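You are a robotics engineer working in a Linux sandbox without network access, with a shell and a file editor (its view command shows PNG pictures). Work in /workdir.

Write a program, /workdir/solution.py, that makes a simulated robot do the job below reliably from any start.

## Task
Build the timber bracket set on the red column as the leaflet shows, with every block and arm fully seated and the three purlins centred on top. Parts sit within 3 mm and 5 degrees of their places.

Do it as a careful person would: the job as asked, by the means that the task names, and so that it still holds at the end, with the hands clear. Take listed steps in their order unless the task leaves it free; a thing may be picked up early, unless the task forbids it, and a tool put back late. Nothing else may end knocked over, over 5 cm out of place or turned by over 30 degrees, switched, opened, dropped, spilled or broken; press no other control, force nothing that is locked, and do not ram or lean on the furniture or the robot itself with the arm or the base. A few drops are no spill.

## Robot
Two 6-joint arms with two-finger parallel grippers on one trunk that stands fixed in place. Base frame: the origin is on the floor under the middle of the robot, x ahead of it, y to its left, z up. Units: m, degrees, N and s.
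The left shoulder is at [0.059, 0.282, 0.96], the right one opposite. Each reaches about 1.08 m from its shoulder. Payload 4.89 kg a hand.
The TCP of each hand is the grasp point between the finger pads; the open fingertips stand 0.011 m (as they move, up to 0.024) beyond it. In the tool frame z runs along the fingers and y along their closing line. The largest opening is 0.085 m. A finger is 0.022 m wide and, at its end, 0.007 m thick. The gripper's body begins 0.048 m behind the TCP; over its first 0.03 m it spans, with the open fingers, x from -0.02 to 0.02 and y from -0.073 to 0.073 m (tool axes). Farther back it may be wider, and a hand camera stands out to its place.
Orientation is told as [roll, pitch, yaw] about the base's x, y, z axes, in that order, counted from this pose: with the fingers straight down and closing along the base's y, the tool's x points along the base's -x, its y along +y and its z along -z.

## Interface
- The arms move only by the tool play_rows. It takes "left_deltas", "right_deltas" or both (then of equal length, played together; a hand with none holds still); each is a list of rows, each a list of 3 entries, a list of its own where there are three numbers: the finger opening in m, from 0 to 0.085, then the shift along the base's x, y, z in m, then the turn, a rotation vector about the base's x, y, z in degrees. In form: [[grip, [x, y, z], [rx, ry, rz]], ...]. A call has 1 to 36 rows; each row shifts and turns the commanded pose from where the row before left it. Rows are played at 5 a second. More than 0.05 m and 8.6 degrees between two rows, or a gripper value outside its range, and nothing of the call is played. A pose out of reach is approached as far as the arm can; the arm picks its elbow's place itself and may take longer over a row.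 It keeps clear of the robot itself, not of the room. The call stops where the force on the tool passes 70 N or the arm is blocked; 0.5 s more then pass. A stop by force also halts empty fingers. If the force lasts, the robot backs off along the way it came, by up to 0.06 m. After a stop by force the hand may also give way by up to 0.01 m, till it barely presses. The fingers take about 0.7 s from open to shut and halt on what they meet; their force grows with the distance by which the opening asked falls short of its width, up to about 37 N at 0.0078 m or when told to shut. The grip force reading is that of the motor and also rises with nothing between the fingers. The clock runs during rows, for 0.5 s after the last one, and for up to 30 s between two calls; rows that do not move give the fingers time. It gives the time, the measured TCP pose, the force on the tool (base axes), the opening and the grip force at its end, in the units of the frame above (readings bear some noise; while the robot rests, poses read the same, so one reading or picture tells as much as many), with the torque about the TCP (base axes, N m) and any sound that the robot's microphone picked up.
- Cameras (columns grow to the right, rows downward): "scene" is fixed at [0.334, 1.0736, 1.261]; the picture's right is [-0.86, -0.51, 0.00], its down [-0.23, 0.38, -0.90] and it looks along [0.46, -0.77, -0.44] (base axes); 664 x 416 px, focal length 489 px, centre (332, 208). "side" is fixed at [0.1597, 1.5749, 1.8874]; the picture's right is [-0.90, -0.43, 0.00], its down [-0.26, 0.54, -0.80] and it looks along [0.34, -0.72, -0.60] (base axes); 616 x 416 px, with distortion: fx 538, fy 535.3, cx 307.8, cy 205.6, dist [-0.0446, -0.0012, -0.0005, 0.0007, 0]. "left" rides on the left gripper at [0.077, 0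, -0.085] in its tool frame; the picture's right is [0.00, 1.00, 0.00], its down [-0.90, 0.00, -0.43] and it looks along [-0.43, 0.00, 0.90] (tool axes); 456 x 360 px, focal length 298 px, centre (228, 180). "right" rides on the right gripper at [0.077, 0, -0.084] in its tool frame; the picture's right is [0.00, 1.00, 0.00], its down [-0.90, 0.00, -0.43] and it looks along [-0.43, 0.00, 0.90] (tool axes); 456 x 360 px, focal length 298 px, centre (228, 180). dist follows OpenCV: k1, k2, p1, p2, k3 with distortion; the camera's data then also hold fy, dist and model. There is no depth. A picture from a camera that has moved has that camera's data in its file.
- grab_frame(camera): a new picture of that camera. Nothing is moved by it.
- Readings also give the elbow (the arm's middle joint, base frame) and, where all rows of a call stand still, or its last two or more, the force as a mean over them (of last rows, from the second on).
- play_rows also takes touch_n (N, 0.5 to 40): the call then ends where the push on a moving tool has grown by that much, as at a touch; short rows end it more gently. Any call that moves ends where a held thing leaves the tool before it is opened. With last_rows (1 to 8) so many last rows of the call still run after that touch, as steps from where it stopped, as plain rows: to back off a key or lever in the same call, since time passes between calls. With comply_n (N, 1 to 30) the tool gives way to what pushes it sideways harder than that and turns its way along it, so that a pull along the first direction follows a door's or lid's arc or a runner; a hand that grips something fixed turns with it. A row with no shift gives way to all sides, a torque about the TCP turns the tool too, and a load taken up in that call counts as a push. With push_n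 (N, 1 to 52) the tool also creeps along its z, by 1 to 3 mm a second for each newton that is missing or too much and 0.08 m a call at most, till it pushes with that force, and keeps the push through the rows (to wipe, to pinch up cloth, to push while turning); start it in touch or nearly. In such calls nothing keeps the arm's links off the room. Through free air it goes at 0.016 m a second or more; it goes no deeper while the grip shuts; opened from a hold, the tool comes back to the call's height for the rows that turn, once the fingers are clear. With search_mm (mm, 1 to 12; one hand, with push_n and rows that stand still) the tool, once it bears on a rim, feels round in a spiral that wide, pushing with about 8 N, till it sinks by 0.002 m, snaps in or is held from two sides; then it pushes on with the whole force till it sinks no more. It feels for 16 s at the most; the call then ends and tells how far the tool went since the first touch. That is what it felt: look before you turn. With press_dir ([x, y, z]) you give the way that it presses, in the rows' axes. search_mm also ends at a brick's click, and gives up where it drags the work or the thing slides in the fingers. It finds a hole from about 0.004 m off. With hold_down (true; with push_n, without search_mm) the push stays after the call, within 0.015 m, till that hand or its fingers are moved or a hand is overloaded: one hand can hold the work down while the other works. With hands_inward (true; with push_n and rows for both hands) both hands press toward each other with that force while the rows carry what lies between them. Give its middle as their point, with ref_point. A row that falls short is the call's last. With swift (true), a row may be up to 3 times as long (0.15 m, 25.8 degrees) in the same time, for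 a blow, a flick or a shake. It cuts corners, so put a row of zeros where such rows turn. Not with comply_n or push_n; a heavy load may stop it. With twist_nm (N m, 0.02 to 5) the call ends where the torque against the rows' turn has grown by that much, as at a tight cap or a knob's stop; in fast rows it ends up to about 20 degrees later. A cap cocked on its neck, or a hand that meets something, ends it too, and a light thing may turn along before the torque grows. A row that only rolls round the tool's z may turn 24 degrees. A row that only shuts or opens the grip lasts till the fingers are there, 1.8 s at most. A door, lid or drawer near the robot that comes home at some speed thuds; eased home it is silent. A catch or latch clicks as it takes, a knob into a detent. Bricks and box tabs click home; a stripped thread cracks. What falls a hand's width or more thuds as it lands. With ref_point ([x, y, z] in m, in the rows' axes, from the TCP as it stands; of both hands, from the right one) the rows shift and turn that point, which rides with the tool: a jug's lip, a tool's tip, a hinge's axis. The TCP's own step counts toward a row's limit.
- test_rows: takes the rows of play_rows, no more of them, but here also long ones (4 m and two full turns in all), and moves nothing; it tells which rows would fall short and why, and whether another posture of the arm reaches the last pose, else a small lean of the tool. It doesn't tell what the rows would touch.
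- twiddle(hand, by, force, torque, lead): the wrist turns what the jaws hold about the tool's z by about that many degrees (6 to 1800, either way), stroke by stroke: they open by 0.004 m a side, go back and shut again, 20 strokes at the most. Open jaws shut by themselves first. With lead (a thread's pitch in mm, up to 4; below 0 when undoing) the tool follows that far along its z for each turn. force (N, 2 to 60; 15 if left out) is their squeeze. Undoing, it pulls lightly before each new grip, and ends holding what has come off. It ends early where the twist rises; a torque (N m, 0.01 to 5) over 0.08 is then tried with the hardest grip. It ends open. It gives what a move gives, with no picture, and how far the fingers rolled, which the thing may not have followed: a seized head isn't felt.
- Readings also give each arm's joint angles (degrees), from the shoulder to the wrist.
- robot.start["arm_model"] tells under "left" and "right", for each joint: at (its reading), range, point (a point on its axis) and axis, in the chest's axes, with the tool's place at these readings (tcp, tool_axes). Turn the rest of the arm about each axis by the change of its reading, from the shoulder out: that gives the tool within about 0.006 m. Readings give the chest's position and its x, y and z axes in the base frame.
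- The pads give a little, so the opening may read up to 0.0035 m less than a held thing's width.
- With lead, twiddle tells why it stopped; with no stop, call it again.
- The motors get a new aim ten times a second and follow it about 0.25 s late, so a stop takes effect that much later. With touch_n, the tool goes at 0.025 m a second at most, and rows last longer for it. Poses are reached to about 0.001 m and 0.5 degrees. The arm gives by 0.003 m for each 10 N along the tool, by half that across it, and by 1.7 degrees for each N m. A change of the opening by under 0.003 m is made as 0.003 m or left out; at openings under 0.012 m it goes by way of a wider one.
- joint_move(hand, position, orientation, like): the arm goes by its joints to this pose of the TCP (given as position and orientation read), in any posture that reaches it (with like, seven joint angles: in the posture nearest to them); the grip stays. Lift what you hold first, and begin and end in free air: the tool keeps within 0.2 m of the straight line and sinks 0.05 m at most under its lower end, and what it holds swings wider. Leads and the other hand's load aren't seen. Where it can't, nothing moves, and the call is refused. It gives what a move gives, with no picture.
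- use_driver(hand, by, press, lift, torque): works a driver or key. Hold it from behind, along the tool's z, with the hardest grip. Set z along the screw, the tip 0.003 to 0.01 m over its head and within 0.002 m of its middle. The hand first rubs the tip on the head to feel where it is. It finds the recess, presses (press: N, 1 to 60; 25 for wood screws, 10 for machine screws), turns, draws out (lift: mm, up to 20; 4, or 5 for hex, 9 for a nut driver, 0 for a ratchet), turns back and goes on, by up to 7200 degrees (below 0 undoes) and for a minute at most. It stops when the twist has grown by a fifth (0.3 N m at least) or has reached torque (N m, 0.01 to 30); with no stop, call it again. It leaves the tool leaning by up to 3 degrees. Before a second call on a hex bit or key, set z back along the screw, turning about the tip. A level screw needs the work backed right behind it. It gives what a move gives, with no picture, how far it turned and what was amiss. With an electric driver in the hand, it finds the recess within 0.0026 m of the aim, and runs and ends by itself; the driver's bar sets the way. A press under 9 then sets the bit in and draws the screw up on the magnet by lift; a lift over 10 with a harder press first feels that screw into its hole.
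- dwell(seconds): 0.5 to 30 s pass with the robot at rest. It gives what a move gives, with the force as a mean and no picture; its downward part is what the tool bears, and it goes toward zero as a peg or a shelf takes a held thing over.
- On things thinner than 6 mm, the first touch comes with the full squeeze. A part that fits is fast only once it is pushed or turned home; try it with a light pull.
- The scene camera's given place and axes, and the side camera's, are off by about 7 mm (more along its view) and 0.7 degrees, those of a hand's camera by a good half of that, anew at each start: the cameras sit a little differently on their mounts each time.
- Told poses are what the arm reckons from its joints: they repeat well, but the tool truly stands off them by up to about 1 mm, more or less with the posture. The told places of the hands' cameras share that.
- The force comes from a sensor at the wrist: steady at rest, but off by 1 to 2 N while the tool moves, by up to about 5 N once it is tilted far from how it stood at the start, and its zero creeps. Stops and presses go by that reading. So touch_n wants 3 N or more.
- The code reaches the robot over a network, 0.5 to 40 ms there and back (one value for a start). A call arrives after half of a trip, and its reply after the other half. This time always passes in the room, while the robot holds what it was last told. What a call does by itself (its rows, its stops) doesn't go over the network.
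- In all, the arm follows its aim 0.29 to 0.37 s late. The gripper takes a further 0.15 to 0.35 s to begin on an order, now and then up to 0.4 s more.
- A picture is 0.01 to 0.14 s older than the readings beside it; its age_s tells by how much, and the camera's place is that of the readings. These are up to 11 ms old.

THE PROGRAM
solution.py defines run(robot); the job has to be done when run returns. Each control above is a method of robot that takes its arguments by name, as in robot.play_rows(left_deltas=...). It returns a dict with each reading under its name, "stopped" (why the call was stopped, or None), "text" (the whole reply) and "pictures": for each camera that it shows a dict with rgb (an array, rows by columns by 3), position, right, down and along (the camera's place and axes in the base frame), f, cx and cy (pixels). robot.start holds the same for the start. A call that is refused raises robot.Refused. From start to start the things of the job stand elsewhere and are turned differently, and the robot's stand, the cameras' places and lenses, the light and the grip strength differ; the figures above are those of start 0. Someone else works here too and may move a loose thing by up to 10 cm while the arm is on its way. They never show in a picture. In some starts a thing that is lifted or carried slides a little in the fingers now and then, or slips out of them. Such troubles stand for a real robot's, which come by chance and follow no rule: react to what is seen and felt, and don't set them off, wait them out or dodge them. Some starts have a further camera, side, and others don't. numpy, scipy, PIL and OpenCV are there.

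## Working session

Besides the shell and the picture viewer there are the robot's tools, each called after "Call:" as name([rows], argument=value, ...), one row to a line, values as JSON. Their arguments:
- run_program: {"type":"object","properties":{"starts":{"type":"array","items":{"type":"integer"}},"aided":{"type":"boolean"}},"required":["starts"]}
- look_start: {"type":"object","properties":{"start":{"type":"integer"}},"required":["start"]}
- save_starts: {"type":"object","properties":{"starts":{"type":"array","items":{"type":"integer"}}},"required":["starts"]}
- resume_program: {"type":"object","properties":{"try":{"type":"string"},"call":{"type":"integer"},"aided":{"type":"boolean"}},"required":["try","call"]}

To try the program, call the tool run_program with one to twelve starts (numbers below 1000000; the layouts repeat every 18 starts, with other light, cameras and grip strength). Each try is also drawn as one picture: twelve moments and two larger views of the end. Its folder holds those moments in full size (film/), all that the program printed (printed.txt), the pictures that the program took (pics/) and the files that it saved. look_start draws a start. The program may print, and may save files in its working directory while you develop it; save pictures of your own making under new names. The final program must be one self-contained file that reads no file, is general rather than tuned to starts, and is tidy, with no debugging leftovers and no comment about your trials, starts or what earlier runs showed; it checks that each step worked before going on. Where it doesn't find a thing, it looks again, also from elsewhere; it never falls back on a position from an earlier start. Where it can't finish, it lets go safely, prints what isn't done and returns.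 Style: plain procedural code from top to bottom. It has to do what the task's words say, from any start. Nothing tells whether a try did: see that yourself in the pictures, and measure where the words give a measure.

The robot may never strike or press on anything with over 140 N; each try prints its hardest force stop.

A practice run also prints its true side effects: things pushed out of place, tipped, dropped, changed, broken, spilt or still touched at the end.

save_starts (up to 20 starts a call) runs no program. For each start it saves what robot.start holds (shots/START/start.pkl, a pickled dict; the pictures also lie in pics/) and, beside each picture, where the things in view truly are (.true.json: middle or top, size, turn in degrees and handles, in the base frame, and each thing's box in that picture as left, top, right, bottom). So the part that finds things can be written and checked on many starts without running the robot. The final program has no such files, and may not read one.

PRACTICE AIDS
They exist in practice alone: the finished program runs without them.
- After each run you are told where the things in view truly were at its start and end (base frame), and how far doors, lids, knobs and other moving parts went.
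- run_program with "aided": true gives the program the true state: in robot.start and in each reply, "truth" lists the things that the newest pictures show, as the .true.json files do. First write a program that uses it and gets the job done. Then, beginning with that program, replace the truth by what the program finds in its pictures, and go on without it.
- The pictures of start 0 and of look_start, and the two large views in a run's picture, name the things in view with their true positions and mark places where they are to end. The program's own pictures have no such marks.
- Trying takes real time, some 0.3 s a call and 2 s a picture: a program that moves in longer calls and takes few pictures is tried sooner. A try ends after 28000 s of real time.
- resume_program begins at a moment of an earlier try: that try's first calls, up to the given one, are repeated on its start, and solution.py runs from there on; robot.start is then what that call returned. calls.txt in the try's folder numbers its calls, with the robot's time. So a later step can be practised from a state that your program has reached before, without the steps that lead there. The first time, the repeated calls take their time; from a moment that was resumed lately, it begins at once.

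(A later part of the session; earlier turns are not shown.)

```bash
cd /workdir; ls -la . dev shots runs; cat dev/base.py; cat dev/geo.py
```

```text
.:
total 32
drwxr-xr-x  7 agent agent 4096 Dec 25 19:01 .
drwxr-xr-x 22 root  root  4096 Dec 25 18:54 ..
drwxr-xr-x  2 agent agent 4096 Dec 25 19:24 dev
drwxr-xr-x  2 agent agent 4096 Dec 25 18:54 pics
drwxr-xr-x  9 agent agent 4096 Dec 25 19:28 runs
drwxr-xr-x 20 agent agent 4096 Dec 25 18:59 shots
-rw-r--r--  1 agent agent 2925 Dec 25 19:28 solution.py
drwxr-xr-x  3 agent agent 4096 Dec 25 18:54 start0

dev:
total 54972
drwxr-xr-x 2 agent agent     4096 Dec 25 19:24 .
drwxr-xr-x 7 agent agent     4096 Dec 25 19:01 ..
-rw-r--r-- 1 agent agent  2993439 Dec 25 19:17 a.png
-rw-r--r-- 1 agent agent  3348351 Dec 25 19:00 all0.png
-rw-r--r-- 1 agent agent  3309740 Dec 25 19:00 all1.png
-rw-r--r-- 1 agent agent  3313629 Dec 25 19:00 all2.png
-rw-r--r-- 1 agent agent  4754422 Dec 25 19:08 b.png
-rw-r--r-- 1 agent agent     1596 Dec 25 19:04 base.py
-rw-r--r-- 1 agent agent  1393938 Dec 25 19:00 c.png
-rw-r--r-- 1 agent agent     1278 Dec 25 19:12 col.py
-rw-r--r-- 1 agent agent  8412393 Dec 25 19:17 exp2.pkl
-rw-r--r-- 1 agent agent     4762 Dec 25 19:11 fit.pkl
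-rw-r--r-- 1 agent agent     5435 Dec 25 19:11 fitgeo.py
-rw-r--r-- 1 agent agent 28700109 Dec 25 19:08 geo.pkl
-rw-r--r-- 1 agent agent     5876 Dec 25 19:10 geo.py
-rw-r--r-- 1 agent agent      731 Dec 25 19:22 q.py
-rw-r--r-- 1 agent agent      651 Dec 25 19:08 sheet.py
-rw-r--r-- 1 agent agent     2451 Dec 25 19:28 truecam.py

runs:
total 36
drwxr-xr-x 9 agent agent 4096 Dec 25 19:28 .
drwxr-xr-x 7 agent agent 4096 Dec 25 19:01 ..
drwxr-xr-x 3 agent agent 4096 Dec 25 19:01 002_start3
drwxr-xr-x 4 agent agent 4096 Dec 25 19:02 003_start0
drwxr-xr-x 4 agent agent 4096 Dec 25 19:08 004_start0
drwxr-xr-x 4 agent agent 4096 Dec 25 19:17 005_start0
drwxr-xr-x 4 agent agent 4096 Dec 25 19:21 006_start0
drwxr-xr-x 4 agent agent 4096 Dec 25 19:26 007_start0
drwxr-xr-x 4 agent agent 4096 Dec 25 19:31 008_start0

shots:
total 80
drwxr-xr-x 20 agent agent 4096 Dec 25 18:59 .
drwxr-xr-x  7 agent agent 4096 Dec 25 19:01 ..
drwxr-xr-x  3 agent agent 4096 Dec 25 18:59 0
drwxr-xr-x  3 agent agent 4096 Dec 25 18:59 1
drwxr-xr-x  3 agent agent 4096 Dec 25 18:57 10
drwxr-xr-x  3 agent agent 4096 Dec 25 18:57 11
drwxr-xr-x  3 agent agent 4096 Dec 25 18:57 12
drwxr-xr-x  3 agent agent 4096 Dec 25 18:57 13
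drwxr-xr-x  3 agent agent 4096 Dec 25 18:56 14
drwxr-xr-x  3 agent agent 4096 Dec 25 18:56 15
drwxr-xr-x  3 agent agent 4096 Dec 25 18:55 16
drwxr-xr-x  3 agent agent 4096 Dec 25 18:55 17
drwxr-xr-x  3 agent agent 4096 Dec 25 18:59 2
drwxr-xr-x  3 agent agent 4096 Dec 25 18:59 3
drwxr-xr-x  3 agent agent 4096 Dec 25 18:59 4
drwxr-xr-x  3 agent agent 4096 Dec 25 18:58 5
drwxr-xr-x  3 agent agent 4096 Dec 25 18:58 6
drwxr-xr-x  3 agent agent 4096 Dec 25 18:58 7
drwxr-xr-x  3 agent agent 4096 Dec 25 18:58 8
drwxr-xr-x  3 agent agent 4096 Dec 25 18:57 9
import numpy as np, cv2, pickle
from scipy.spatial.transform import Rotation as Rot
DOWN = np.diag([-1.0, 1.0, -1.0])
def pose(r, hand):
    return np.array(r[hand + "_position"]), Rot.from_euler("xyz", r[hand + "_orientation"], degrees=True).as_matrix() @ DOWN
def rpy(a, b, c):
    return Rot.from_euler("xyz", [a, b, c], degrees=True).as_matrix() @ DOWN
def rows_to(p0, R0, p1, R1, grip, step=0.04, turn=8.0):
    rv = Rot.from_matrix(R1 @ R0.T).as_rotvec(degrees=True)
    n = int(max(1, np.ceil(np.linalg.norm(p1 - p0) / step), np.ceil(np.linalg.norm(rv) / turn)))
    return [[grip, ((p1 - p0) / n).tolist(), (rv / n).tolist()] for _ in range(n)]
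class S: last = None
def go(robot, hand, p, R, grip=0.085, **kw):
    p0, R0 = pose(S.last, hand)
    rows = rows_to(p0, R0, np.array(p, float), R, grip)
    for i in range(0, len(rows), 36):
        S.last = robot.play_rows(**{hand + "_deltas": rows[i:i + 36]}, **kw)
    return S.last
def look_pose(target, dist, yaw, elev):
    """camera looks at target from dist; elev = angle of the view from straight down (toward tool -x)"""
    R = Rot.from_euler("z", yaw, degrees=True).as_matrix() @ rpy(0, -(elev - 25.5), 0)
    cam = np.array(target) - dist * (R @ np.array([-0.431, 0, 0.902]))
    return cam - R @ np.array([0.077, 0, -0.085]), R
def settle(robot, hand, p, R, grip=0.085, n=4):
    p0, R0 = pose(S.last, hand)
    rows = rows_to(p0, R0, np.array(p, float), R, grip) + [[grip, [0, 0, 0], [0, 0, 0]]] * n
    for i in range(0, len(rows), 36):
        S.last = robot.play_rows(**{hand + "_deltas": rows[i:i + 36]})
    return S.last
"""development: parametric models and a joint fit of shape, poses and cameras"""
import numpy as np, cv2, pickle
from scipy.spatial import ConvexHull
from scipy.spatial.transform import Rotation as Rot
from scipy.ndimage import map_coordinates
DOWN = np.diag([-1.0, 1.0, -1.0])
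def box(x0,x1,y0,y1,z0,z1): return np.array([[x,y,z] for x in (x0,x1) for y in (y0,y1) for z in (z0,z1)],float)
def prism(prof,w): return np.array([[x,y,z] for x,z in prof for y in (-w/2,w/2)],float)
def stack(levels): return np.array([[sx*w/2,sy*w/2,z] for w,z in levels for sx in (-1,1) for sy in (-1,1)],float)
def mirror(ps): return ps+[p*[-1,1,1] for p in ps]
def arm(P,L,tx,up):
    w,h,n,d=P['aw'],P['ah'],P['notch']/2,P['nd']
    t=np.linspace(0,np.pi/2,7)
    prof=[(n,h),(n,0)]+[(L/2-P['ca']+P['ca']*np.sin(a),P['cb']*(1-np.cos(a))) for a in t]+[(L/2,h)]
    ps=mirror([prism(prof,w),box(tx-P['tw']/2,tx+P['tw']/2,-P['tw2']/2,P['tw2']/2,h,h+P['th'])])
    return ps+[box(-n,n,-w/2,w/2,0,h-d) if up else box(-n,n,-w/2,w/2,d,h)]
def block(w,h,fl,sh,foot,slot,cross):
    ps=[stack([(foot,0),(w,sh),(w,fl)])]
    if cross: return ps+[box(slot/2,w/2,slot/2,w/2,fl,h)*[a,b,1] for a in (-1,1) for b in (-1,1)]
    return ps+[box(-w/2,w/2,slot/2,w/2,fl,h)*[1,b,1] for b in (-1,1)]
def pieces(kind,P):
    if kind=='column':
        a=np.arange(48)*np.pi/24
        cyl=np.vstack([np.c_[r*np.cos(a),r*np.sin(a),np.full(48,z)] for r,z in ((P['cr'],P['ph']),(P['cr'],P['ch']-P['cc']),(P['cr2'],P['ch']))])
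        return [box(-P['pw']/2,P['pw']/2,-P['pw2']/2,P['pw2']/2,0,P['ph']),cyl,box(-P['cw']/2,P['cw']/2,-P['cw2']/2,P['cw2']/2,P['ch'],P['ch']+P['cth'])]
    if kind=='short': return arm(P,P['sl'],P['stx'],True)
    if kind=='crossing': return arm(P,P['sl'],P['stx'],False)
    if kind=='long': return arm(P,P['ll'],P['ltx'],True)
    if kind=='beam':
        w,h,n,d,s=P['aw'],P['ah'],P['notch']/2,P['nd'],P['bs']
        L=P['bl']/2
        return mirror([prism([(s+n,0),(L-P['b1'],0),(L,P['b2']),(L-P['b3'],h),(s+n,h)],w),box(n,s-n,-w/2,w/2,0,d)])+[box(-s-n,s+n,-w/2,w/2,d,h)]
    if kind=='cap': return block(P['kw'],P['kh'],P['kf'],P['ks'],P['kb'],P['kslot'],True)
    if kind=='block': return block(P['bw'],P['bh'],P['bf'],P['bsh'],P['bb'],P['bslot'],False)
    if kind=='xblock': return block(P['xw'],P['bh'],P['bf'],P['bsh'],P['xb'],P['xslot'],True)
    if kind=='purlin': return [box(-P['pl']/2,P['pl']/2,-P['uw']/2,P['uw']/2,0,P['uh'])]
    if kind=='lpurlin': return [box(-P['pll']/2,P['pll']/2,-P['uw']/2,P['uw']/2,0,P['uh'])]
P0=dict(aw=20,ah=30,notch=22,nd=15,ca=35,cb=18,tw=10,tw2=10,th=7,sl=154,stx=65,ll=270,ltx=123,bs=65,bl=230,b1=22,b2=15,b3=10,
 kw=56,kh=39,kf=24,ks=16,kb=40,kslot=22,bw=34,bh=23,bf=14,bsh=9,bb=24,bslot=22,xw=38,xb=27,xslot=22,pl=180,pll=290,uw=18,uh=18,
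 pw=120,pw2=120,ph=8,cr=25,cr2=23,cc=6,ch=55,cw=16,cw2=16,cth=10)
def planes(v):
    h=ConvexHull(v); e=h.equations
    _,i=np.unique(np.round(e,4)+0.0,axis=0,return_index=True)
    return h,e[i]
def inside(pl,p): return np.any([(p@e[:,:3].T+e[:,3]).max(-1)<1e-6 for e in pl],axis=0)
def topo(ps,step=2.0):
    pl=[planes(v)[1] for v in ps]; out=[]
    for k,v in enumerate(ps):
        h=ConvexHull(v)
        for f,nb in enumerate(h.neighbors):
            for g in nb:
                c=h.equations[f,:3]@h.equations[g,:3]
                if g>f and c<0.99999:
                    i,j=set(h.simplices[f])&set(h.simplices[g])
                    L=np.linalg.norm(v[i]-v[j]); n=max(1,int(L/step))
                    for t in (np.arange(n)+.5)/n: out.append((k,i,j,t,*h.equations[f,:3],*h.equations[g,:3]))
    o=np.array(out); off=np.cumsum([0]+[len(v) for v in ps])
    I=(off[o[:,0].astype(int)]+o[:,1]).astype(int); J=(off[o[:,0].astype(int)]+o[:,2]).astype(int); t=o[:,3:4]
    V=np.vstack(ps); p=V[I]*(1-t)+V[J]*t; d=V[J]-V[I]; d/=np.linalg.norm(d,axis=1)[:,None]
    u=o[:,4:7]; w=np.cross(d,u); a=(np.arange(36)+.5)*np.pi/18
    ring=inside(pl,p[:,None]+0.05*(u[:,None]*np.cos(a)[:,None]+w[:,None]*np.sin(a)[:,None])).sum(1)
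    smooth=(o[:,4:7]*o[:,7:10]).sum(1)>0.9
    keep=((ring<36)&(ring!=18)&~smooth)|(smooth&(ring<=19))
    return dict(I=I[keep],J=J[keep],t=t[keep],n1=o[keep,4:7],n2=o[keep,7:10],smooth=smooth[keep],concave=ring[keep]>19,planes=pl,piece=o[keep,0].astype(int))
def points(ps,T):
    V=np.vstack(ps); d=V[T['J']]-V[T['I']]
    return V[T['I']]+d*T['t'], d/np.linalg.norm(d,axis=1)[:,None]
def hidden(pl,eye,p,back=0.3):
    d=p-eye; L=np.linalg.norm(d,axis=1); d=d/L[:,None]; out=np.zeros(len(p),bool)
    for e in pl:
        a=d@e[:,:3].T; b=-(e[:,:3]@eye+e[:,3])-0.02
        with np.errstate(divide='ignore',invalid='ignore'): t=b/a
        t0=np.where(a<0,t,-1e9).max(1); t1=np.where(a>0,t,1e9).min(1)
        out|=(t0<t1)&(t0<L-back)&(t1>0)
    return out
def Tm(R=np.eye(3),p=(0,0,0)):
    T=np.eye(4); T[:3,:3]=R; T[:3,3]=p; return T
def tw(v): return Tm(Rot.from_rotvec(v[3:]).as_matrix(),v[:3])
def ap(T,p): return p@T[:3,:3].T+T[:3,3]
def campose(pic):
    R=Rot.from_matrix(np.c_[pic['right'],pic['down'],pic['along']]).as_matrix()
    return Tm(R,pic['position']*1000)
def proj(pc,f=297.8,c=(227.5,179.5)): return pc[:,:2]/pc[:,2:]*f+c
def search(img,uv,n,R):
    s=np.arange(-R-1.5,R+1.6,0.5); tg=np.c_[-n[:,1],n[:,0]]
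    prof=0
    for k in (-1,0,1):
        q=uv[:,None]+n[:,None]*s[None,:,None]+k*tg[:,None]
        prof=prof+cv2.remap(img,q[...,0].astype(np.float32),q[...,1].astype(np.float32),cv2.INTER_CUBIC,borderMode=cv2.BORDER_REPLICATE)/3
    g=np.linalg.norm(prof[:,2:]-prof[:,:-2],axis=2); s=s[1:-1]
    pk=(g[:,1:-1]>=g[:,2:])&(g[:,1:-1]>g[:,:-2])
    sc=np.where(pk,g[:,1:-1]*np.exp(-0.5*(s[1:-1]/R)**2),0); i=sc.argmax(1)+1; r=np.arange(len(i))
    a,b,c=g[r,i-1],g[r,i],g[r,i+1]
    return s[i]+0.25*(a-c)/np.minimum(a-2*b+c,-1e-6), b*(sc.max(1)>0)
def prep(rgb):
    x=rgb.astype(np.float32)
    return cv2.GaussianBlur(x,(0,0),0.6)
```

View /workdir/start0/pics/000_scene.png

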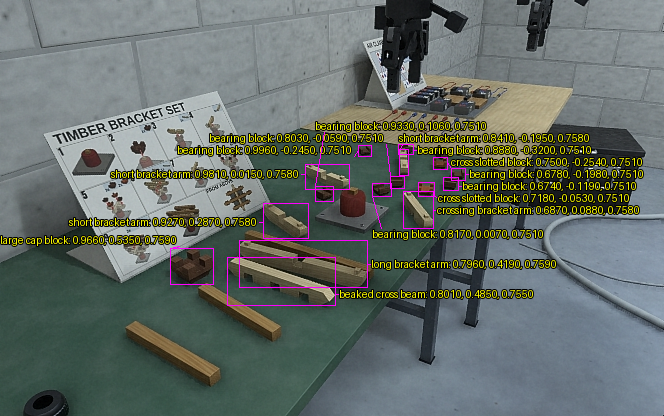

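```bash
cd /workdir; cat dev/sheet.py; cat dev/fitgeo.py; python3 -c "
import pickle
f=pickle.load(open('dev/fit.pkl','rb'))
print(f if not isinstance(f,dict) else {k:(v if k!='x' else 0) for k,v in f.items()})
g=pickle.load(open('dev/geo.pkl','rb'))
print([(i,t[0],t[1]) for i,t in enumerate(g)])
g=pickle.load(open('dev/exp2.pkl','rb'))
print([(i,t[0],t[1]) for i,t in enumerate(g)])
"; cat shots/0/pics/*scene*.true.json | head -60; ls shots/0 shots/0/pics
```

```text
import cv2,numpy as np
def sheet(ims,cols,path,scale=1,labels=None):
    ims=[cv2.resize(np.ascontiguousarray(i[:,:,::-1]),None,fx=scale,fy=scale,interpolation=cv2.INTER_CUBIC if scale>=1 else cv2.INTER_AREA) for i in ims]
    h=max(i.shape[0] for i in ims); w=max(i.shape[1] for i in ims)
    ims=[np.ascontiguousarray(np.pad(i,((0,h-i.shape[0]),(0,w-i.shape[1]),(0,0)))) for i in ims]
    for k,i in enumerate(ims):
        cv2.putText(i,str(labels[k] if labels else k),(4,16),0,0.5,(0,255,255),1)
    while len(ims)%cols: ims.append(np.zeros_like(ims[0]))
    cv2.imwrite(path,np.vstack([np.hstack(ims[i:i+cols]) for i in range(0,len(ims),cols)]))
from geo import *
from sheet import sheet
import sys,os
import scipy.sparse as sp
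sh=pickle.load(open('geo.pkl','rb'))
def bp(k,u,v,z):
    C=campose(sh[k][3]); d=C[:3,:3]@[(u-227.5)/297.8,(v-179.5)/297.8,1]; return C[:3,3]+d*(z-C[2,3])/d[2]
s=456/625
def seg(k,a,b,z):
    p,q=bp(k,*a,z),bp(k,*b,z); print(np.linalg.norm(p-q)); return (*((p+q)/2)[:2],np.degrees(np.arctan2(*(q-p)[1::-1])))
pur=seg(35,((945-625)*s,(1060-988)*s),((901-625)*s,(1347-988)*s),758)
lp=seg(23,((1318-1250)*s,(770-494)*s),((1820-1250)*s,(825-494)*s),758)
print(pur,lp)
objs=[('column',817,162,0),('cap',966,535,172),('short',927,287,158),('crossing',687,88,131),('xblock',750,-254,112),('xblock',718,-53,-73),('block',674,-119,-169+90),('long',796,419,5),('short',841,-195,115),('beam',801,485,1),('block',678,-198,111+90),('block',803,-59,31+90),('block',817,7,-120+90),('purlin',*pur),('lpurlin',*lp)]
P=dict(P0); P['pl']=170; P['pll']=280
O=np.array([o[1:] for o in objs],float); O[:,2]=np.radians(O[:,2]); kinds=[o[0] for o in objs]
E={'left':np.zeros(6),'right':np.zeros(6)}; K=np.zeros((len(sh),6)); intr=np.array([297.8,227.5,179.5])
if os.path.exists('fit.pkl'): P,O,E,K,intr=pickle.load(open('fit.pkl','rb'))
imgs=[prep(s[3]['rgb']) for s in sh]
fm=np.zeros((360,456),np.uint8)
for poly in ([(0,360),(0,315),(10,310),(60,255),(100,222),(132,222),(138,270),(100,360)],[(456,360),(456,315),(446,310),(396,255),(356,222),(328,222),(324,270),(360,360)]): cv2.fillPoly(fm,[np.array(poly)],1)
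def W(o): return Tm(Rot.from_rotvec([0,0,o[2]]).as_matrix(),(o[0],o[1],740))
def cam(k,e,kk):
    C=campose(sh[k][3])@tw(e)
    return Tm(Rot.from_rotvec(kk[3:]).as_matrix()@C[:3,:3],C[:3,3]+kk[:3])
keys=list(P); nP=len(keys); nO=len(O)
iO=nP; iE=iO+3*nO; iK=iE+12; iI=iK+6*len(sh); N=iI+3
def step(R,free_shape,draw=None):
    global intr
    mod={}
    for kd in set(kinds):
        ps=pieces(kd,P); T=topo(ps,3.0 if kd not in('block','xblock','cap') else 1.5); p,d=points(ps,T); dp={}
        for i,key in enumerate(keys):
            q=points(pieces(kd,{**P,key:P[key]+.01}),T)[0]
            if np.abs(q-p).max()>0: dp[i]=(q-p)/.01
        mod[kd]=(T,p,d,dp)
    H=np.zeros((N,N)); g=np.zeros(N); allr=[]; out=[]
    for k in range(len(sh)):
        hand=sh[k][1]; C=cam(k,E[hand],K[k]); Ci=np.linalg.inv(C); im=cv2.resize(sh[k][3]['rgb'],None,fx=2,fy=2)
        near=[j for j in range(nO) if np.linalg.norm(np.r_[O[j,:2],760]-C[:3,3])<330]
        for j in near:
            T,p,d,dp=mod[kinds[j]]; M=Ci@W(O[j]); eye=np.linalg.inv(M)[:3,3]
            f1=((eye-p)*T['n1']).sum(1)>0; f2=((eye-p)*T['n2']).sum(1)>0
            pc=ap(M,p); uv=proj(pc,intr[0],intr[1:])
            ok=(pc[:,2]>30)&(uv>6).all(1)&(uv<[450,354]).all(1)&(f1|f2)&~(T['smooth']&(f1==f2))&(np.linalg.norm(pc,axis=1)<280)
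            ok[ok]=fm[uv[ok,1].astype(int),uv[ok,0].astype(int)]==0
            for m in near:
                if not ok.any(): break
                A=np.linalg.inv(W(O[m]))@W(O[j]); ok[ok]=~hidden(mod[kinds[m]][0]['planes'],ap(A,eye),ap(A,p[ok]))
            if ok.sum()<10: continue
            pr=lambda Mx,q=p[ok],I=None: proj(ap(Mx,q),*( (intr[0],intr[1:]) if I is None else (I[0],I[1:])))
            uv=uv[ok]; t=pr(M,p[ok]+d[ok]*.1)-uv; t/=np.linalg.norm(t,axis=1)[:,None]; n=np.c_[t[:,1],-t[:,0]]
            r,mag=search(imgs[k],uv,n,R)
            w=np.minimum(mag/15,1)**2*np.maximum(0,1-(r/R)**2)**2/(1+(r/(R/4))**2)
            cols=[];J=[]
            def add(i,u2,h): cols.append(i); J.append(((u2-uv)*n).sum(1)/h)
            for i,q in dp.items(): add(i,pr(M,p[ok]+q[ok]*.01),.01)
            for a in range(3): add(iO+3*j+a,pr(Ci@W(O[j]+np.eye(3)[a]*1e-4)),1e-4)
            for a in range(6):
                e=np.eye(6)[a]*1e-5
                add(iE+6*(hand=='right')+a,pr(np.linalg.inv(cam(k,E[hand]+e,K[k]))@W(O[j])),1e-5)
                add(iK+6*k+a,pr(np.linalg.inv(cam(k,E[hand],K[k]+e))@W(O[j])),1e-5)
            for a in range(3): add(iI+a,pr(M,I=intr+np.eye(3)[a]*1e-3),1e-3)
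            J=np.array(J).T; w=w/0.6**2
            H[np.ix_(cols,cols)]+=J.T@(J*w[:,None]); g[cols]+=J.T@(w*r); allr.append(r[w>.3])
            if draw and k in draw:
                for u,ww in zip(uv,w): cv2.circle(im,tuple(((u+.5)*2).astype(int).tolist()),0,(255,0,255) if ww>.8 else (0,255,255),1)
        if draw and k in draw: out.append(im)
    sig=np.r_[np.full(nP,1.0 if free_shape else 1e-4),np.tile([5,5,.1],nO),np.tile([5,5,5,.02,.02,.02],2),np.tile([.5,.5,.5,.001,.001,.001],len(sh)),[1e-3,1e-3,1e-3] if '-i' not in sys.argv else [5,5,5]]
    cur=np.r_[np.zeros(iE),E['left'],E['right'],K.ravel(),np.zeros(3)]
    x=np.linalg.solve(H+np.diag(sig**-2.),g-cur*sig**-2.)
    for i,key in enumerate(keys): P[key]+=x[i]
    O[:]+=x[iO:iE].reshape(-1,3); E['left']+=x[iE:iE+6]; E['right']+=x[iE+6:iK]; K[:]+=x[iK:iI].reshape(-1,6); intr=intr+x[iI:]
    r=np.concatenate(allr); print(R,len(r),np.median(np.abs(r)).round(3),flush=True)
    if draw: sheet(out,2,'a.png')
if __name__=='__main__':
    for R,fs in eval(sys.argv[1]): step(R,fs)
    step(2,1,eval(sys.argv[2]))
    pickle.dump((P,O,E,K,intr),open('fit.pkl','wb'))
    np.set_printoptions(precision=2,suppress=True,linewidth=200)
    print({k:round(float(v),2) for k,v in P.items()}); print(intr)
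    for h in E: print(h,E[h][:3],np.degrees(E[h][3:]))
    for kd,o in zip(kinds,O): print(kd,o[:2],np.degrees(o[2]).round(2))
    print('K rms',K[:,:3].std(0),np.degrees(K[:,3:]).std(0))
({'aw': np.float64(20.0059478788277), 'ah': np.float64(29.20990298743923), 'notch': np.float64(20.766128971350515), 'nd': np.float64(14.921164158389956), 'ca': np.float64(33.51743511677375), 'cb': np.float64(17.776723792254337), 'tw': np.float64(9.561070211127642), 'tw2': np.float64(9.70981191188052), 'th': np.float64(6.778853453855921), 'sl': np.float64(153.8433208434311), 'stx': np.float64(61.990333421217166), 'll': np.float64(269.7182316434797), 'ltx': np.float64(119.98459689669669), 'bs': np.float64(62.000554608816714), 'bl': np.float64(229.4688726305627), 'b1': np.float64(19.838482192537818), 'b2': np.float64(15.669280203299842), 'b3': np.float64(11.631241791518361), 'kw': np.float64(55.66931095858592), 'kh': np.float64(38.09289547309099), 'kf': np.float64(23.548478093239314), 'ks': np.float64(14.363240912756783), 'kb': np.float64(39.806299112528805), 'kslot': np.float64(20.841398615161356), 'bw': np.float64(33.68791016218782), 'bh': np.float64(22.125646408002687), 'bf': np.float64(13.25565040243803), 'bsh': np.float64(8.191878756429796), 'bb': np.float64(25.37475068580317), 'bslot': np.float64(20.913470048944777), 'xw': np.float64(37.79406432505577), 'xb': np.float64(14.279664102570456), 'xslot': np.float64(20.897177306226308), 'pl': np.float64(189.31126124072654), 'pll': np.float64(299.4906844640372), 'uw': np.float64(19.79250001411827), 'uh': np.float64(19.02203635336882), 'pw': np.float64(129.63013345492644), 'pw2': np.float64(129.62770223621627), 'ph': np.float64(10.181370413622707), 'cr': np.float64(29.837344990964286), 'cr2': np.float64(26.99942462341345), 'cc': np.float64(7.730882698064637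), 'ch': np.float64(59.22943482778076), 'cw': np.float64(17.831540721254946), 'cw2': np.float64(17.759050092878226), 'cth': np.float64(10.62633983874073)}, array([[ 8.19922781e+02,  1.58664959e+02,  3.82018687e-05],
       [ 9.65393250e+02,  5.34059421e+02,  2.99707092e+00],
       [ 9.26831196e+02,  2.85577443e+02,  2.75820965e+00],
       [ 6.87124125e+02,  8.67437717e+01,  2.28024284e+00],
       [ 7.49949960e+02, -2.54552025e+02,  1.95076474e+00],
       [ 7.17640046e+02, -5.36337706e+01, -1.27138872e+00],
       [ 6.74014239e+02, -1.20309867e+02, -2.94665137e+00],
       [ 7.96124202e+02,  4.17927532e+02,  8.88965358e-02],
       [ 8.41043804e+02, -1.96196665e+02,  2.00528642e+00],
       [ 8.00779897e+02,  4.83664451e+02,  1.18483277e-02],
       [ 6.78049545e+02, -1.98755967e+02,  1.93021849e+00],
       [ 8.03148464e+02, -6.01595004e+01,  5.37883664e-01],
       [ 8.16760983e+02,  6.42086018e+00, -2.09202203e+00],
       [ 8.11685186e+02,  5.84661701e+02, -1.62977988e-01],
       [ 8.14993236e+02,  3.70627045e+02,  1.60234917e-04]]), {'left': array([-0.67503987,  0.68396482, -3.42636168, -0.00454325, -0.00916791,
        0.00429854]), 'right': array([-1.85528395e+00, -1.12511906e-01, -3.73947781e+00, -3.36258884e-04,
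       -8.84188098e-04, -1.69498798e-03])}, array([[ 9.49863789e-02, -1.73070050e-01,  2.17952638e-01,
        -3.82356986e-04,  5.22900850e-06,  3.09805062e-04],
       [ 5.19123398e-02, -1.10982281e-01,  5.71162612e-02,
         3.64496074e-04, -3.07181728e-05,  8.33765691e-05],
       [-2.40249444e-02,  1.87142448e-01, -8.04060631e-02,
         1.24683034e-04,  2.44924119e-04, -3.02568384e-04],
       [ 2.96737318e-01, -6.94770463e-02,  9.32306627e-02,
        -8.25026126e-05,  1.58606218e-03, -3.60004462e-04],
       [-2.30931403e-01, -1.03364246e-01,  1.77078643e-01,
        -8.30995871e-06,  1.96945361e-04,  2.54478230e-04],
       [-9.80924782e-02,  8.14808271e-02,  8.83252138e-02,
         6.91713952e-05,  1.20558340e-04, -4.62729656e-05],
       [ 6.93728920e-02,  2.38061296e-01,  6.71363608e-02,
        -9.60470025e-04,  4.78209149e-04, -2.32780886e-04],
       [-7.29179801e-02,  3.31369852e-01, -2.38261117e-02,
        -1.87448155e-03,  1.04462533e-03, -1.76553086e-04],
       [ 2.86133083e-02, -1.29600828e-01, -5.91329860e-02,
        -5.57478021e-05,  2.24209171e-04,  5.46420445e-05],
       [ 2.96574798e-04,  8.77725532e-02, -1.24286131e-01,
         3.53001629e-04, -6.27755023e-05, -4.75191279e-04],
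       [ 2.78445531e-01,  9.64348036e-02, -3.02862981e-01,
        -5.56111589e-04,  1.83995431e-03,  4.72473115e-04],
       [ 2.57341765e-01, -3.48415532e-02,  6.80403855e-03,
        -8.04835222e-04,  6.08553303e-04, -1.83574386e-04],
       [ 7.02057309e-02,  3.90920117e-02,  2.59270444e-02,
        -7.69470190e-04,  9.30348803e-04,  8.23881622e-05],
       [ 9.99728832e-02,  3.13387178e-02, -1.34640568e-01,
        -1.25339823e-03,  1.08894421e-03,  2.91542469e-04],
       [ 1.60753652e-01, -6.62179554e-02, -2.41937400e-01,
        -6.89855580e-04,  7.90906296e-04,  2.54810812e-04],
       [-6.39298889e-02,  2.67466693e-01, -4.60031745e-02,
        -5.19191921e-04,  6.96767634e-04,  3.32389817e-04],
       [ 1.54853932e-01,  1.31166138e-01,  4.34908875e-02,
        -9.39814954e-04,  8.40450908e-04, -6.42175103e-05],
       [ 2.41132416e-01,  5.21958928e-02,  3.45159936e-02,
        -4.64430200e-04,  1.54177110e-03, -3.71744371e-04],
       [ 7.48482432e-03,  2.93972007e-02,  2.35329202e-01,
        -5.58512304e-04,  5.88923907e-04,  1.64043827e-04],
       [-1.30114764e-03, -3.48270115e-01, -9.64294916e-02,
         2.32909953e-04, -3.70960842e-04,  3.68802312e-04],
       [-1.45706823e-01, -7.27692066e-02, -2.62874369e-01,
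         1.85106902e-04, -4.58152798e-04, -2.39776061e-04],
       [ 1.45796672e-01,  2.56461221e-02, -9.87323264e-02,
         1.68740500e-05,  1.19554625e-04, -1.24748916e-04],
       [ 2.41821172e-01,  5.78188886e-02,  1.06175113e-01,
        -9.17126166e-05,  1.12111198e-03,  2.62089467e-04],
       [-3.92279583e-02, -2.41116964e-02, -4.28093225e-02,
        -4.45042660e-04,  2.18035720e-04,  2.31024078e-05],
       [ 7.70668527e-02, -9.11246707e-02, -1.50571055e-01,
        -6.85721763e-04, -1.76465481e-04, -1.18310785e-04],
       [ 3.74830616e-02, -7.60214608e-02,  2.51451815e-02,
         1.64083050e-04,  1.76175091e-04, -1.85239787e-04],
       [ 1.26709501e-01,  2.69210138e-01,  5.05343899e-02,
         6.71822957e-04,  3.27620838e-04,  9.10172178e-05],
       [-1.24615326e-01,  7.72762235e-02,  4.17413114e-01,
         5.90048392e-04,  1.01969051e-03, -3.14274952e-04],
       [ 5.63634708e-02,  1.28586605e-01, -9.93461143e-03,
        -6.69214683e-04,  9.31291455e-04, -2.89631201e-04],
       [-8.08350559e-03, -1.09186250e-01, -1.47219326e-01,
        -1.82712105e-04,  1.47787693e-04, -6.03014397e-04],
       [-1.35889775e-01, -4.73855943e-02,  3.45661411e-02,
        -2.93857992e-05,  5.57785801e-04,  1.11418825e-04],
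       [-9.39600106e-04, -9.85780400e-02,  1.32339664e-01,
        -1.35711951e-04,  8.19060780e-04,  2.12363678e-04],
       [-1.47766386e-01, -1.33259161e-01,  2.89303845e-01,
         1.61491041e-04,  1.29716172e-03,  7.36116504e-05],
       [-3.06232088e-01,  4.00329058e-02,  3.58880650e-02,
        -3.97649615e-04,  4.99763743e-04, -1.04264188e-04],
       [-1.24648056e-01, -6.09002065e-02,  2.16698761e-01,
        -3.32089168e-04, -8.31827338e-05,  5.63836840e-05],
       [-1.10355102e-01, -1.92094073e-01,  1.53077702e-01,
        -3.39771258e-05,  3.38485011e-04, -7.32854636e-05],
       [ 1.69714430e-01,  1.37502944e-01, -2.14450175e-01,
        -8.46576710e-04,  8.26109189e-05, -6.40342419e-06],
       [-5.42620816e-02, -3.02926557e-02,  1.10404547e-01,
        -4.18715433e-04,  3.42004467e-04, -2.43346383e-04],
       [ 6.55781025e-02,  2.31118991e-01, -5.84996029e-02,
        -4.18418545e-04,  1.26607244e-04, -2.57685057e-05],
       [ 6.58614163e-02,  2.42920226e-01,  1.00694373e-02,
        -3.77940296e-05,  4.49625260e-04,  1.37390696e-05],
       [ 4.31365766e-02,  1.74612686e-01, -2.27108404e-01,
         1.66931607e-04,  1.57033077e-04,  7.81833463e-04],
       [ 7.60118947e-04,  1.25378265e-01, -2.96403275e-02,
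         9.40752672e-04,  3.97866477e-04, -3.06817823e-04],
       [-3.29957035e-01,  4.15978803e-02,  2.01784679e-01,
         2.98843768e-04,  2.37012250e-04, -7.24130705e-04],
       [-8.41800462e-02, -1.33398416e-01,  1.50560423e-01,
         2.37787081e-04,  1.15560959e-03, -5.11812988e-05],
       [-1.04665091e-01, -1.42399500e-01, -4.68198509e-02,
        -3.52966381e-04,  9.10632654e-04, -2.98993044e-04],
       [-2.15284013e-01, -3.57113964e-01, -9.55132113e-03,
         5.07638787e-04,  2.85699863e-04,  6.16061925e-05],
       [-2.10629962e-01, -1.01315435e-02,  9.17961804e-02,
         4.51720705e-04,  5.12159090e-04, -3.11038071e-04],
       [-5.24597767e-02, -3.41902648e-01, -9.54078744e-02,
         6.93706779e-04,  1.29993616e-03,  4.18481227e-04],
       [ 2.84008492e-01, -3.87357615e-01,  9.02843890e-02,
         2.57694529e-07,  7.99793486e-04, -8.81804734e-04],
       [ 8.62352238e-02, -1.73308196e-01,  2.87485984e-01,
         7.15822315e-04,  9.66453093e-04,  2.02824097e-04],
       [ 1.74448329e-01, -2.10806535e-01, -1.37665769e-01,
         4.71688270e-04,  1.43140891e-04,  1.91565741e-04],
       [-1.05992529e-01, -1.90486772e-01, -1.60070208e-01,
        -1.52985982e-04, -1.72329040e-04, -2.71746633e-04],
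       [ 2.05538252e-02,  1.80613787e-02, -1.29935434e-01,
         1.25750850e-04,  7.72487186e-05,  1.83321241e-04],
       [-1.11829537e-01,  6.94806842e-02,  1.38626184e-01,
        -2.24773544e-04,  7.51086417e-04, -1.10463229e-04],
       [-2.00484621e-01,  1.14738707e-01,  4.61659104e-03,
         4.43696947e-04,  5.30446704e-04,  4.08592967e-04],
       [-1.87695702e-01,  1.98493034e-01,  1.71016753e-02,
         1.51518762e-04,  4.24417410e-04,  4.80585259e-04],
       [ 2.52631785e-02,  1.59416100e-01, -7.72346508e-02,
         3.90536759e-04,  3.85719610e-04,  2.09510026e-04],
       [-1.41252376e-01,  2.33735329e-01, -9.70910511e-02,
         2.37729456e-04,  1.06549129e-03, -2.26808592e-04]]), array([297.69008167, 227.59286713, 179.61379222]))
[(0, 'column', 'left'), (1, 'column', 'left'), (2, 'column', 'left'), (3, 'column', 'left'), (4, 'column', 'left'), (5, 'column', 'left'), (6, 'column', 'left'), (7, 'column', 'left'), (8, 'column', 'left'), (9, 'column', 'left'), (10, 'column', 'left'), (11, 'column', 'left'), (12, 'column', 'left'), (13, 'cross_arm', 'left'), (14, 'cross_arm', 'left'), (15, 'cross_arm', 'left'), (16, 'cross_arm', 'left'), (17, 'cross_arm', 'left'), (18, 'beam', 'left'), (19, 'beam', 'left'), (20, 'beam', 'left'), (21, 'beam', 'left'), (22, 'beam', 'left'), (23, 'long', 'left'), (24, 'long', 'left'), (25, 'long', 'left'), (26, 'long', 'left'), (27, 'long', 'left'), (28, 'cap', 'left'), (29, 'cap', 'left'), (30, 'cap', 'left'), (31, 'cap', 'left'), (32, 'cap', 'left'), (33, 'purlin', 'left'), (34, 'purlin', 'left'), (35, 'purlin', 'left'), (36, 'purlin', 'left'), (37, 'purlin', 'left'), (38, 'short', 'left'), (39, 'short', 'left'), (40, 'short', 'left'), (41, 'short', 'left'), (42, 'short', 'left'), (43, 'xblock', 'right'), (44, 'xblock',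 'right'), (45, 'xblock', 'right'), (46, 'xblock', 'right'), (47, 'xblock', 'right'), (48, 'block', 'right'), (49, 'block', 'right'), (50, 'block', 'right'), (51, 'block', 'right'), (52, 'block', 'right'), (53, 'short', 'right'), (54, 'short', 'right'), (55, 'short', 'right'), (56, 'short', 'right'), (57, 'short', 'right')]
[(0, 'above', 'right'), (1, 'down', 'right'), (2, 'shut', 'right'), (3, 'lift', 'right'), (4, 'show', 'right'), (5, 'under', 'left'), (6, 'under', 'left'), (7, 'under', 'left'), (8, 'under', 'left'), (9, 'after', 'right'), (10, 'grip', 'right'), (11, 'grip', 'right'), (12, 'grip', 'right'), (13, 'grip', 'right'), (14, 'gripper', 'left'), (15, 'gripper', 'left'), (16, 'gripper', 'left')]
{"time_s": 0.0, "things": [{"name": "large cap block", "centre": [0.966, 0.535, 0.759], "size": [0.056, 0.056, 0.039], "yaw": 172.0, "tilt": 0, "foot_top_z": [0.74, 0.779], "box": [170, 248, 213, 284]}, {"name": "short bracket arm", "centre": [0.927, 0.287, 0.758], "size": [0.154, 0.02, 0.037], "yaw": 158.0, "tilt": 0, "foot_top_z": [0.74, 0.777], "box": [263, 203, 308, 238]}, {"name": "crossing bracket arm", "centre": [0.687, 0.088, 0.758], "size": [0.154, 0.02, 0.037], "yaw": 131.0, "tilt": 0, "foot_top_z": [0.74, 0.777], "box": [403, 191, 433, 228]}, {"name": "cross slotted block", "centre": [0.75, -0.254, 0.751], "size": [0.038, 0.038, 0.023], "yaw": 112.0, "tilt": 0, "foot_top_z": [0.74, 0.763], "box": [433, 157, 447, 169]}, {"name": "cross slotted block", "centre": [0.718, -0.053, 0.751], "size": [0.038, 0.038, 0.023], "yaw": -73.0, "tilt": 0, "foot_top_z": [0.74, 0.763], "box": [418, 182, 434, 196]}, {"name": "bearing block", "centre": [0.674, -0.119, 0.751], "size": [0.034, 0.034, 0.023], "yaw": -169.0, "tilt": 0, "foot_top_z": [0.74, 0.763], "box": [443, 177,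 458, 190]}, {"name": "bearing block", "centre": [0.996, -0.245, 0.751], "size": [0.034, 0.034, 0.023], "yaw": 137.0, "tilt": 0, "foot_top_z": [0.74, 0.763], "box": [358, 145, 371, 156]}, {"name": "long bracket arm", "centre": [0.796, 0.419, 0.759], "size": [0.27, 0.02, 0.037], "yaw": 5.0, "tilt": 0, "foot_top_z": [0.74, 0.777], "box": [239, 240, 367, 287]}, {"name": "short bracket arm", "centre": [0.981, 0.015, 0.758], "size": [0.154, 0.02, 0.037], "yaw": -16.0, "tilt": 0, "foot_top_z": [0.74, 0.777], "box": [305, 164, 349, 189]}, {"name": "short bracket arm", "centre": [0.841, -0.195, 0.758], "size": [0.154, 0.02, 0.037], "yaw": 115.0, "tilt": 0, "foot_top_z": [0.74, 0.777], "box": [399, 149, 408, 175]}, {"name": "beaked cross beam", "centre": [0.801, 0.485, 0.755], "size": [0.23, 0.02, 0.03], "yaw": 1.0, "tilt": 0, "foot_top_z": [0.74, 0.77], "box": [227, 257, 335, 305]}, {"name": "bearing block", "centre": [0.678, -0.198, 0.751], "size": [0.034, 0.034, 0.023], "yaw": 111.0, "tilt": 0, "foot_top_z": [0.74, 0.763], "box": [451, 168, 465, 180]}, {"name": "bearing block", "centre": [0.803, -0.059, 0.751], "size": [0.034, 0.034, 0.023], "yaw": 31.0, "tilt": 0, "foot_top_z": [0.74, 0.763], "box": [390, 176, 404, 188]}, {"name": "bearing block", "centre": [0.817, 0.007, 0.751], "size": [0.034, 0.034, 0.023], "yaw": -120.0, "tilt": 0, "foot_top_z": [0.74, 0.763], "box": [372, 183, 391, 196]}, {"name": "bearing block", "centre": [0.933, 0.106, 0.751], "size": [0.034, 0.034, 0.023], "yaw": 163.0, "tilt": 0, "foot_top_z": [0.74, 0.763], "box": [315, 186, 333, 201]}, {"name": "bearing block", "centre": [0.888, -0.32, 0.751], "size": [0.034, 0.034, 0.023], "yaw": -128.0, "tilt": 0, "foot_top_z": [0.74, 0.763], "box": [398, 144, 413, 154]}]}shots/0:
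pics
start.pkl

shots/0/pics:
000_left.json
000_left.png
000_left.true.json
000_right.json
000_right.png
000_right.true.json
000_scene.json
000_scene.png
000_scene.true.json
000_side.json
000_side.png
000_side.true.json
```

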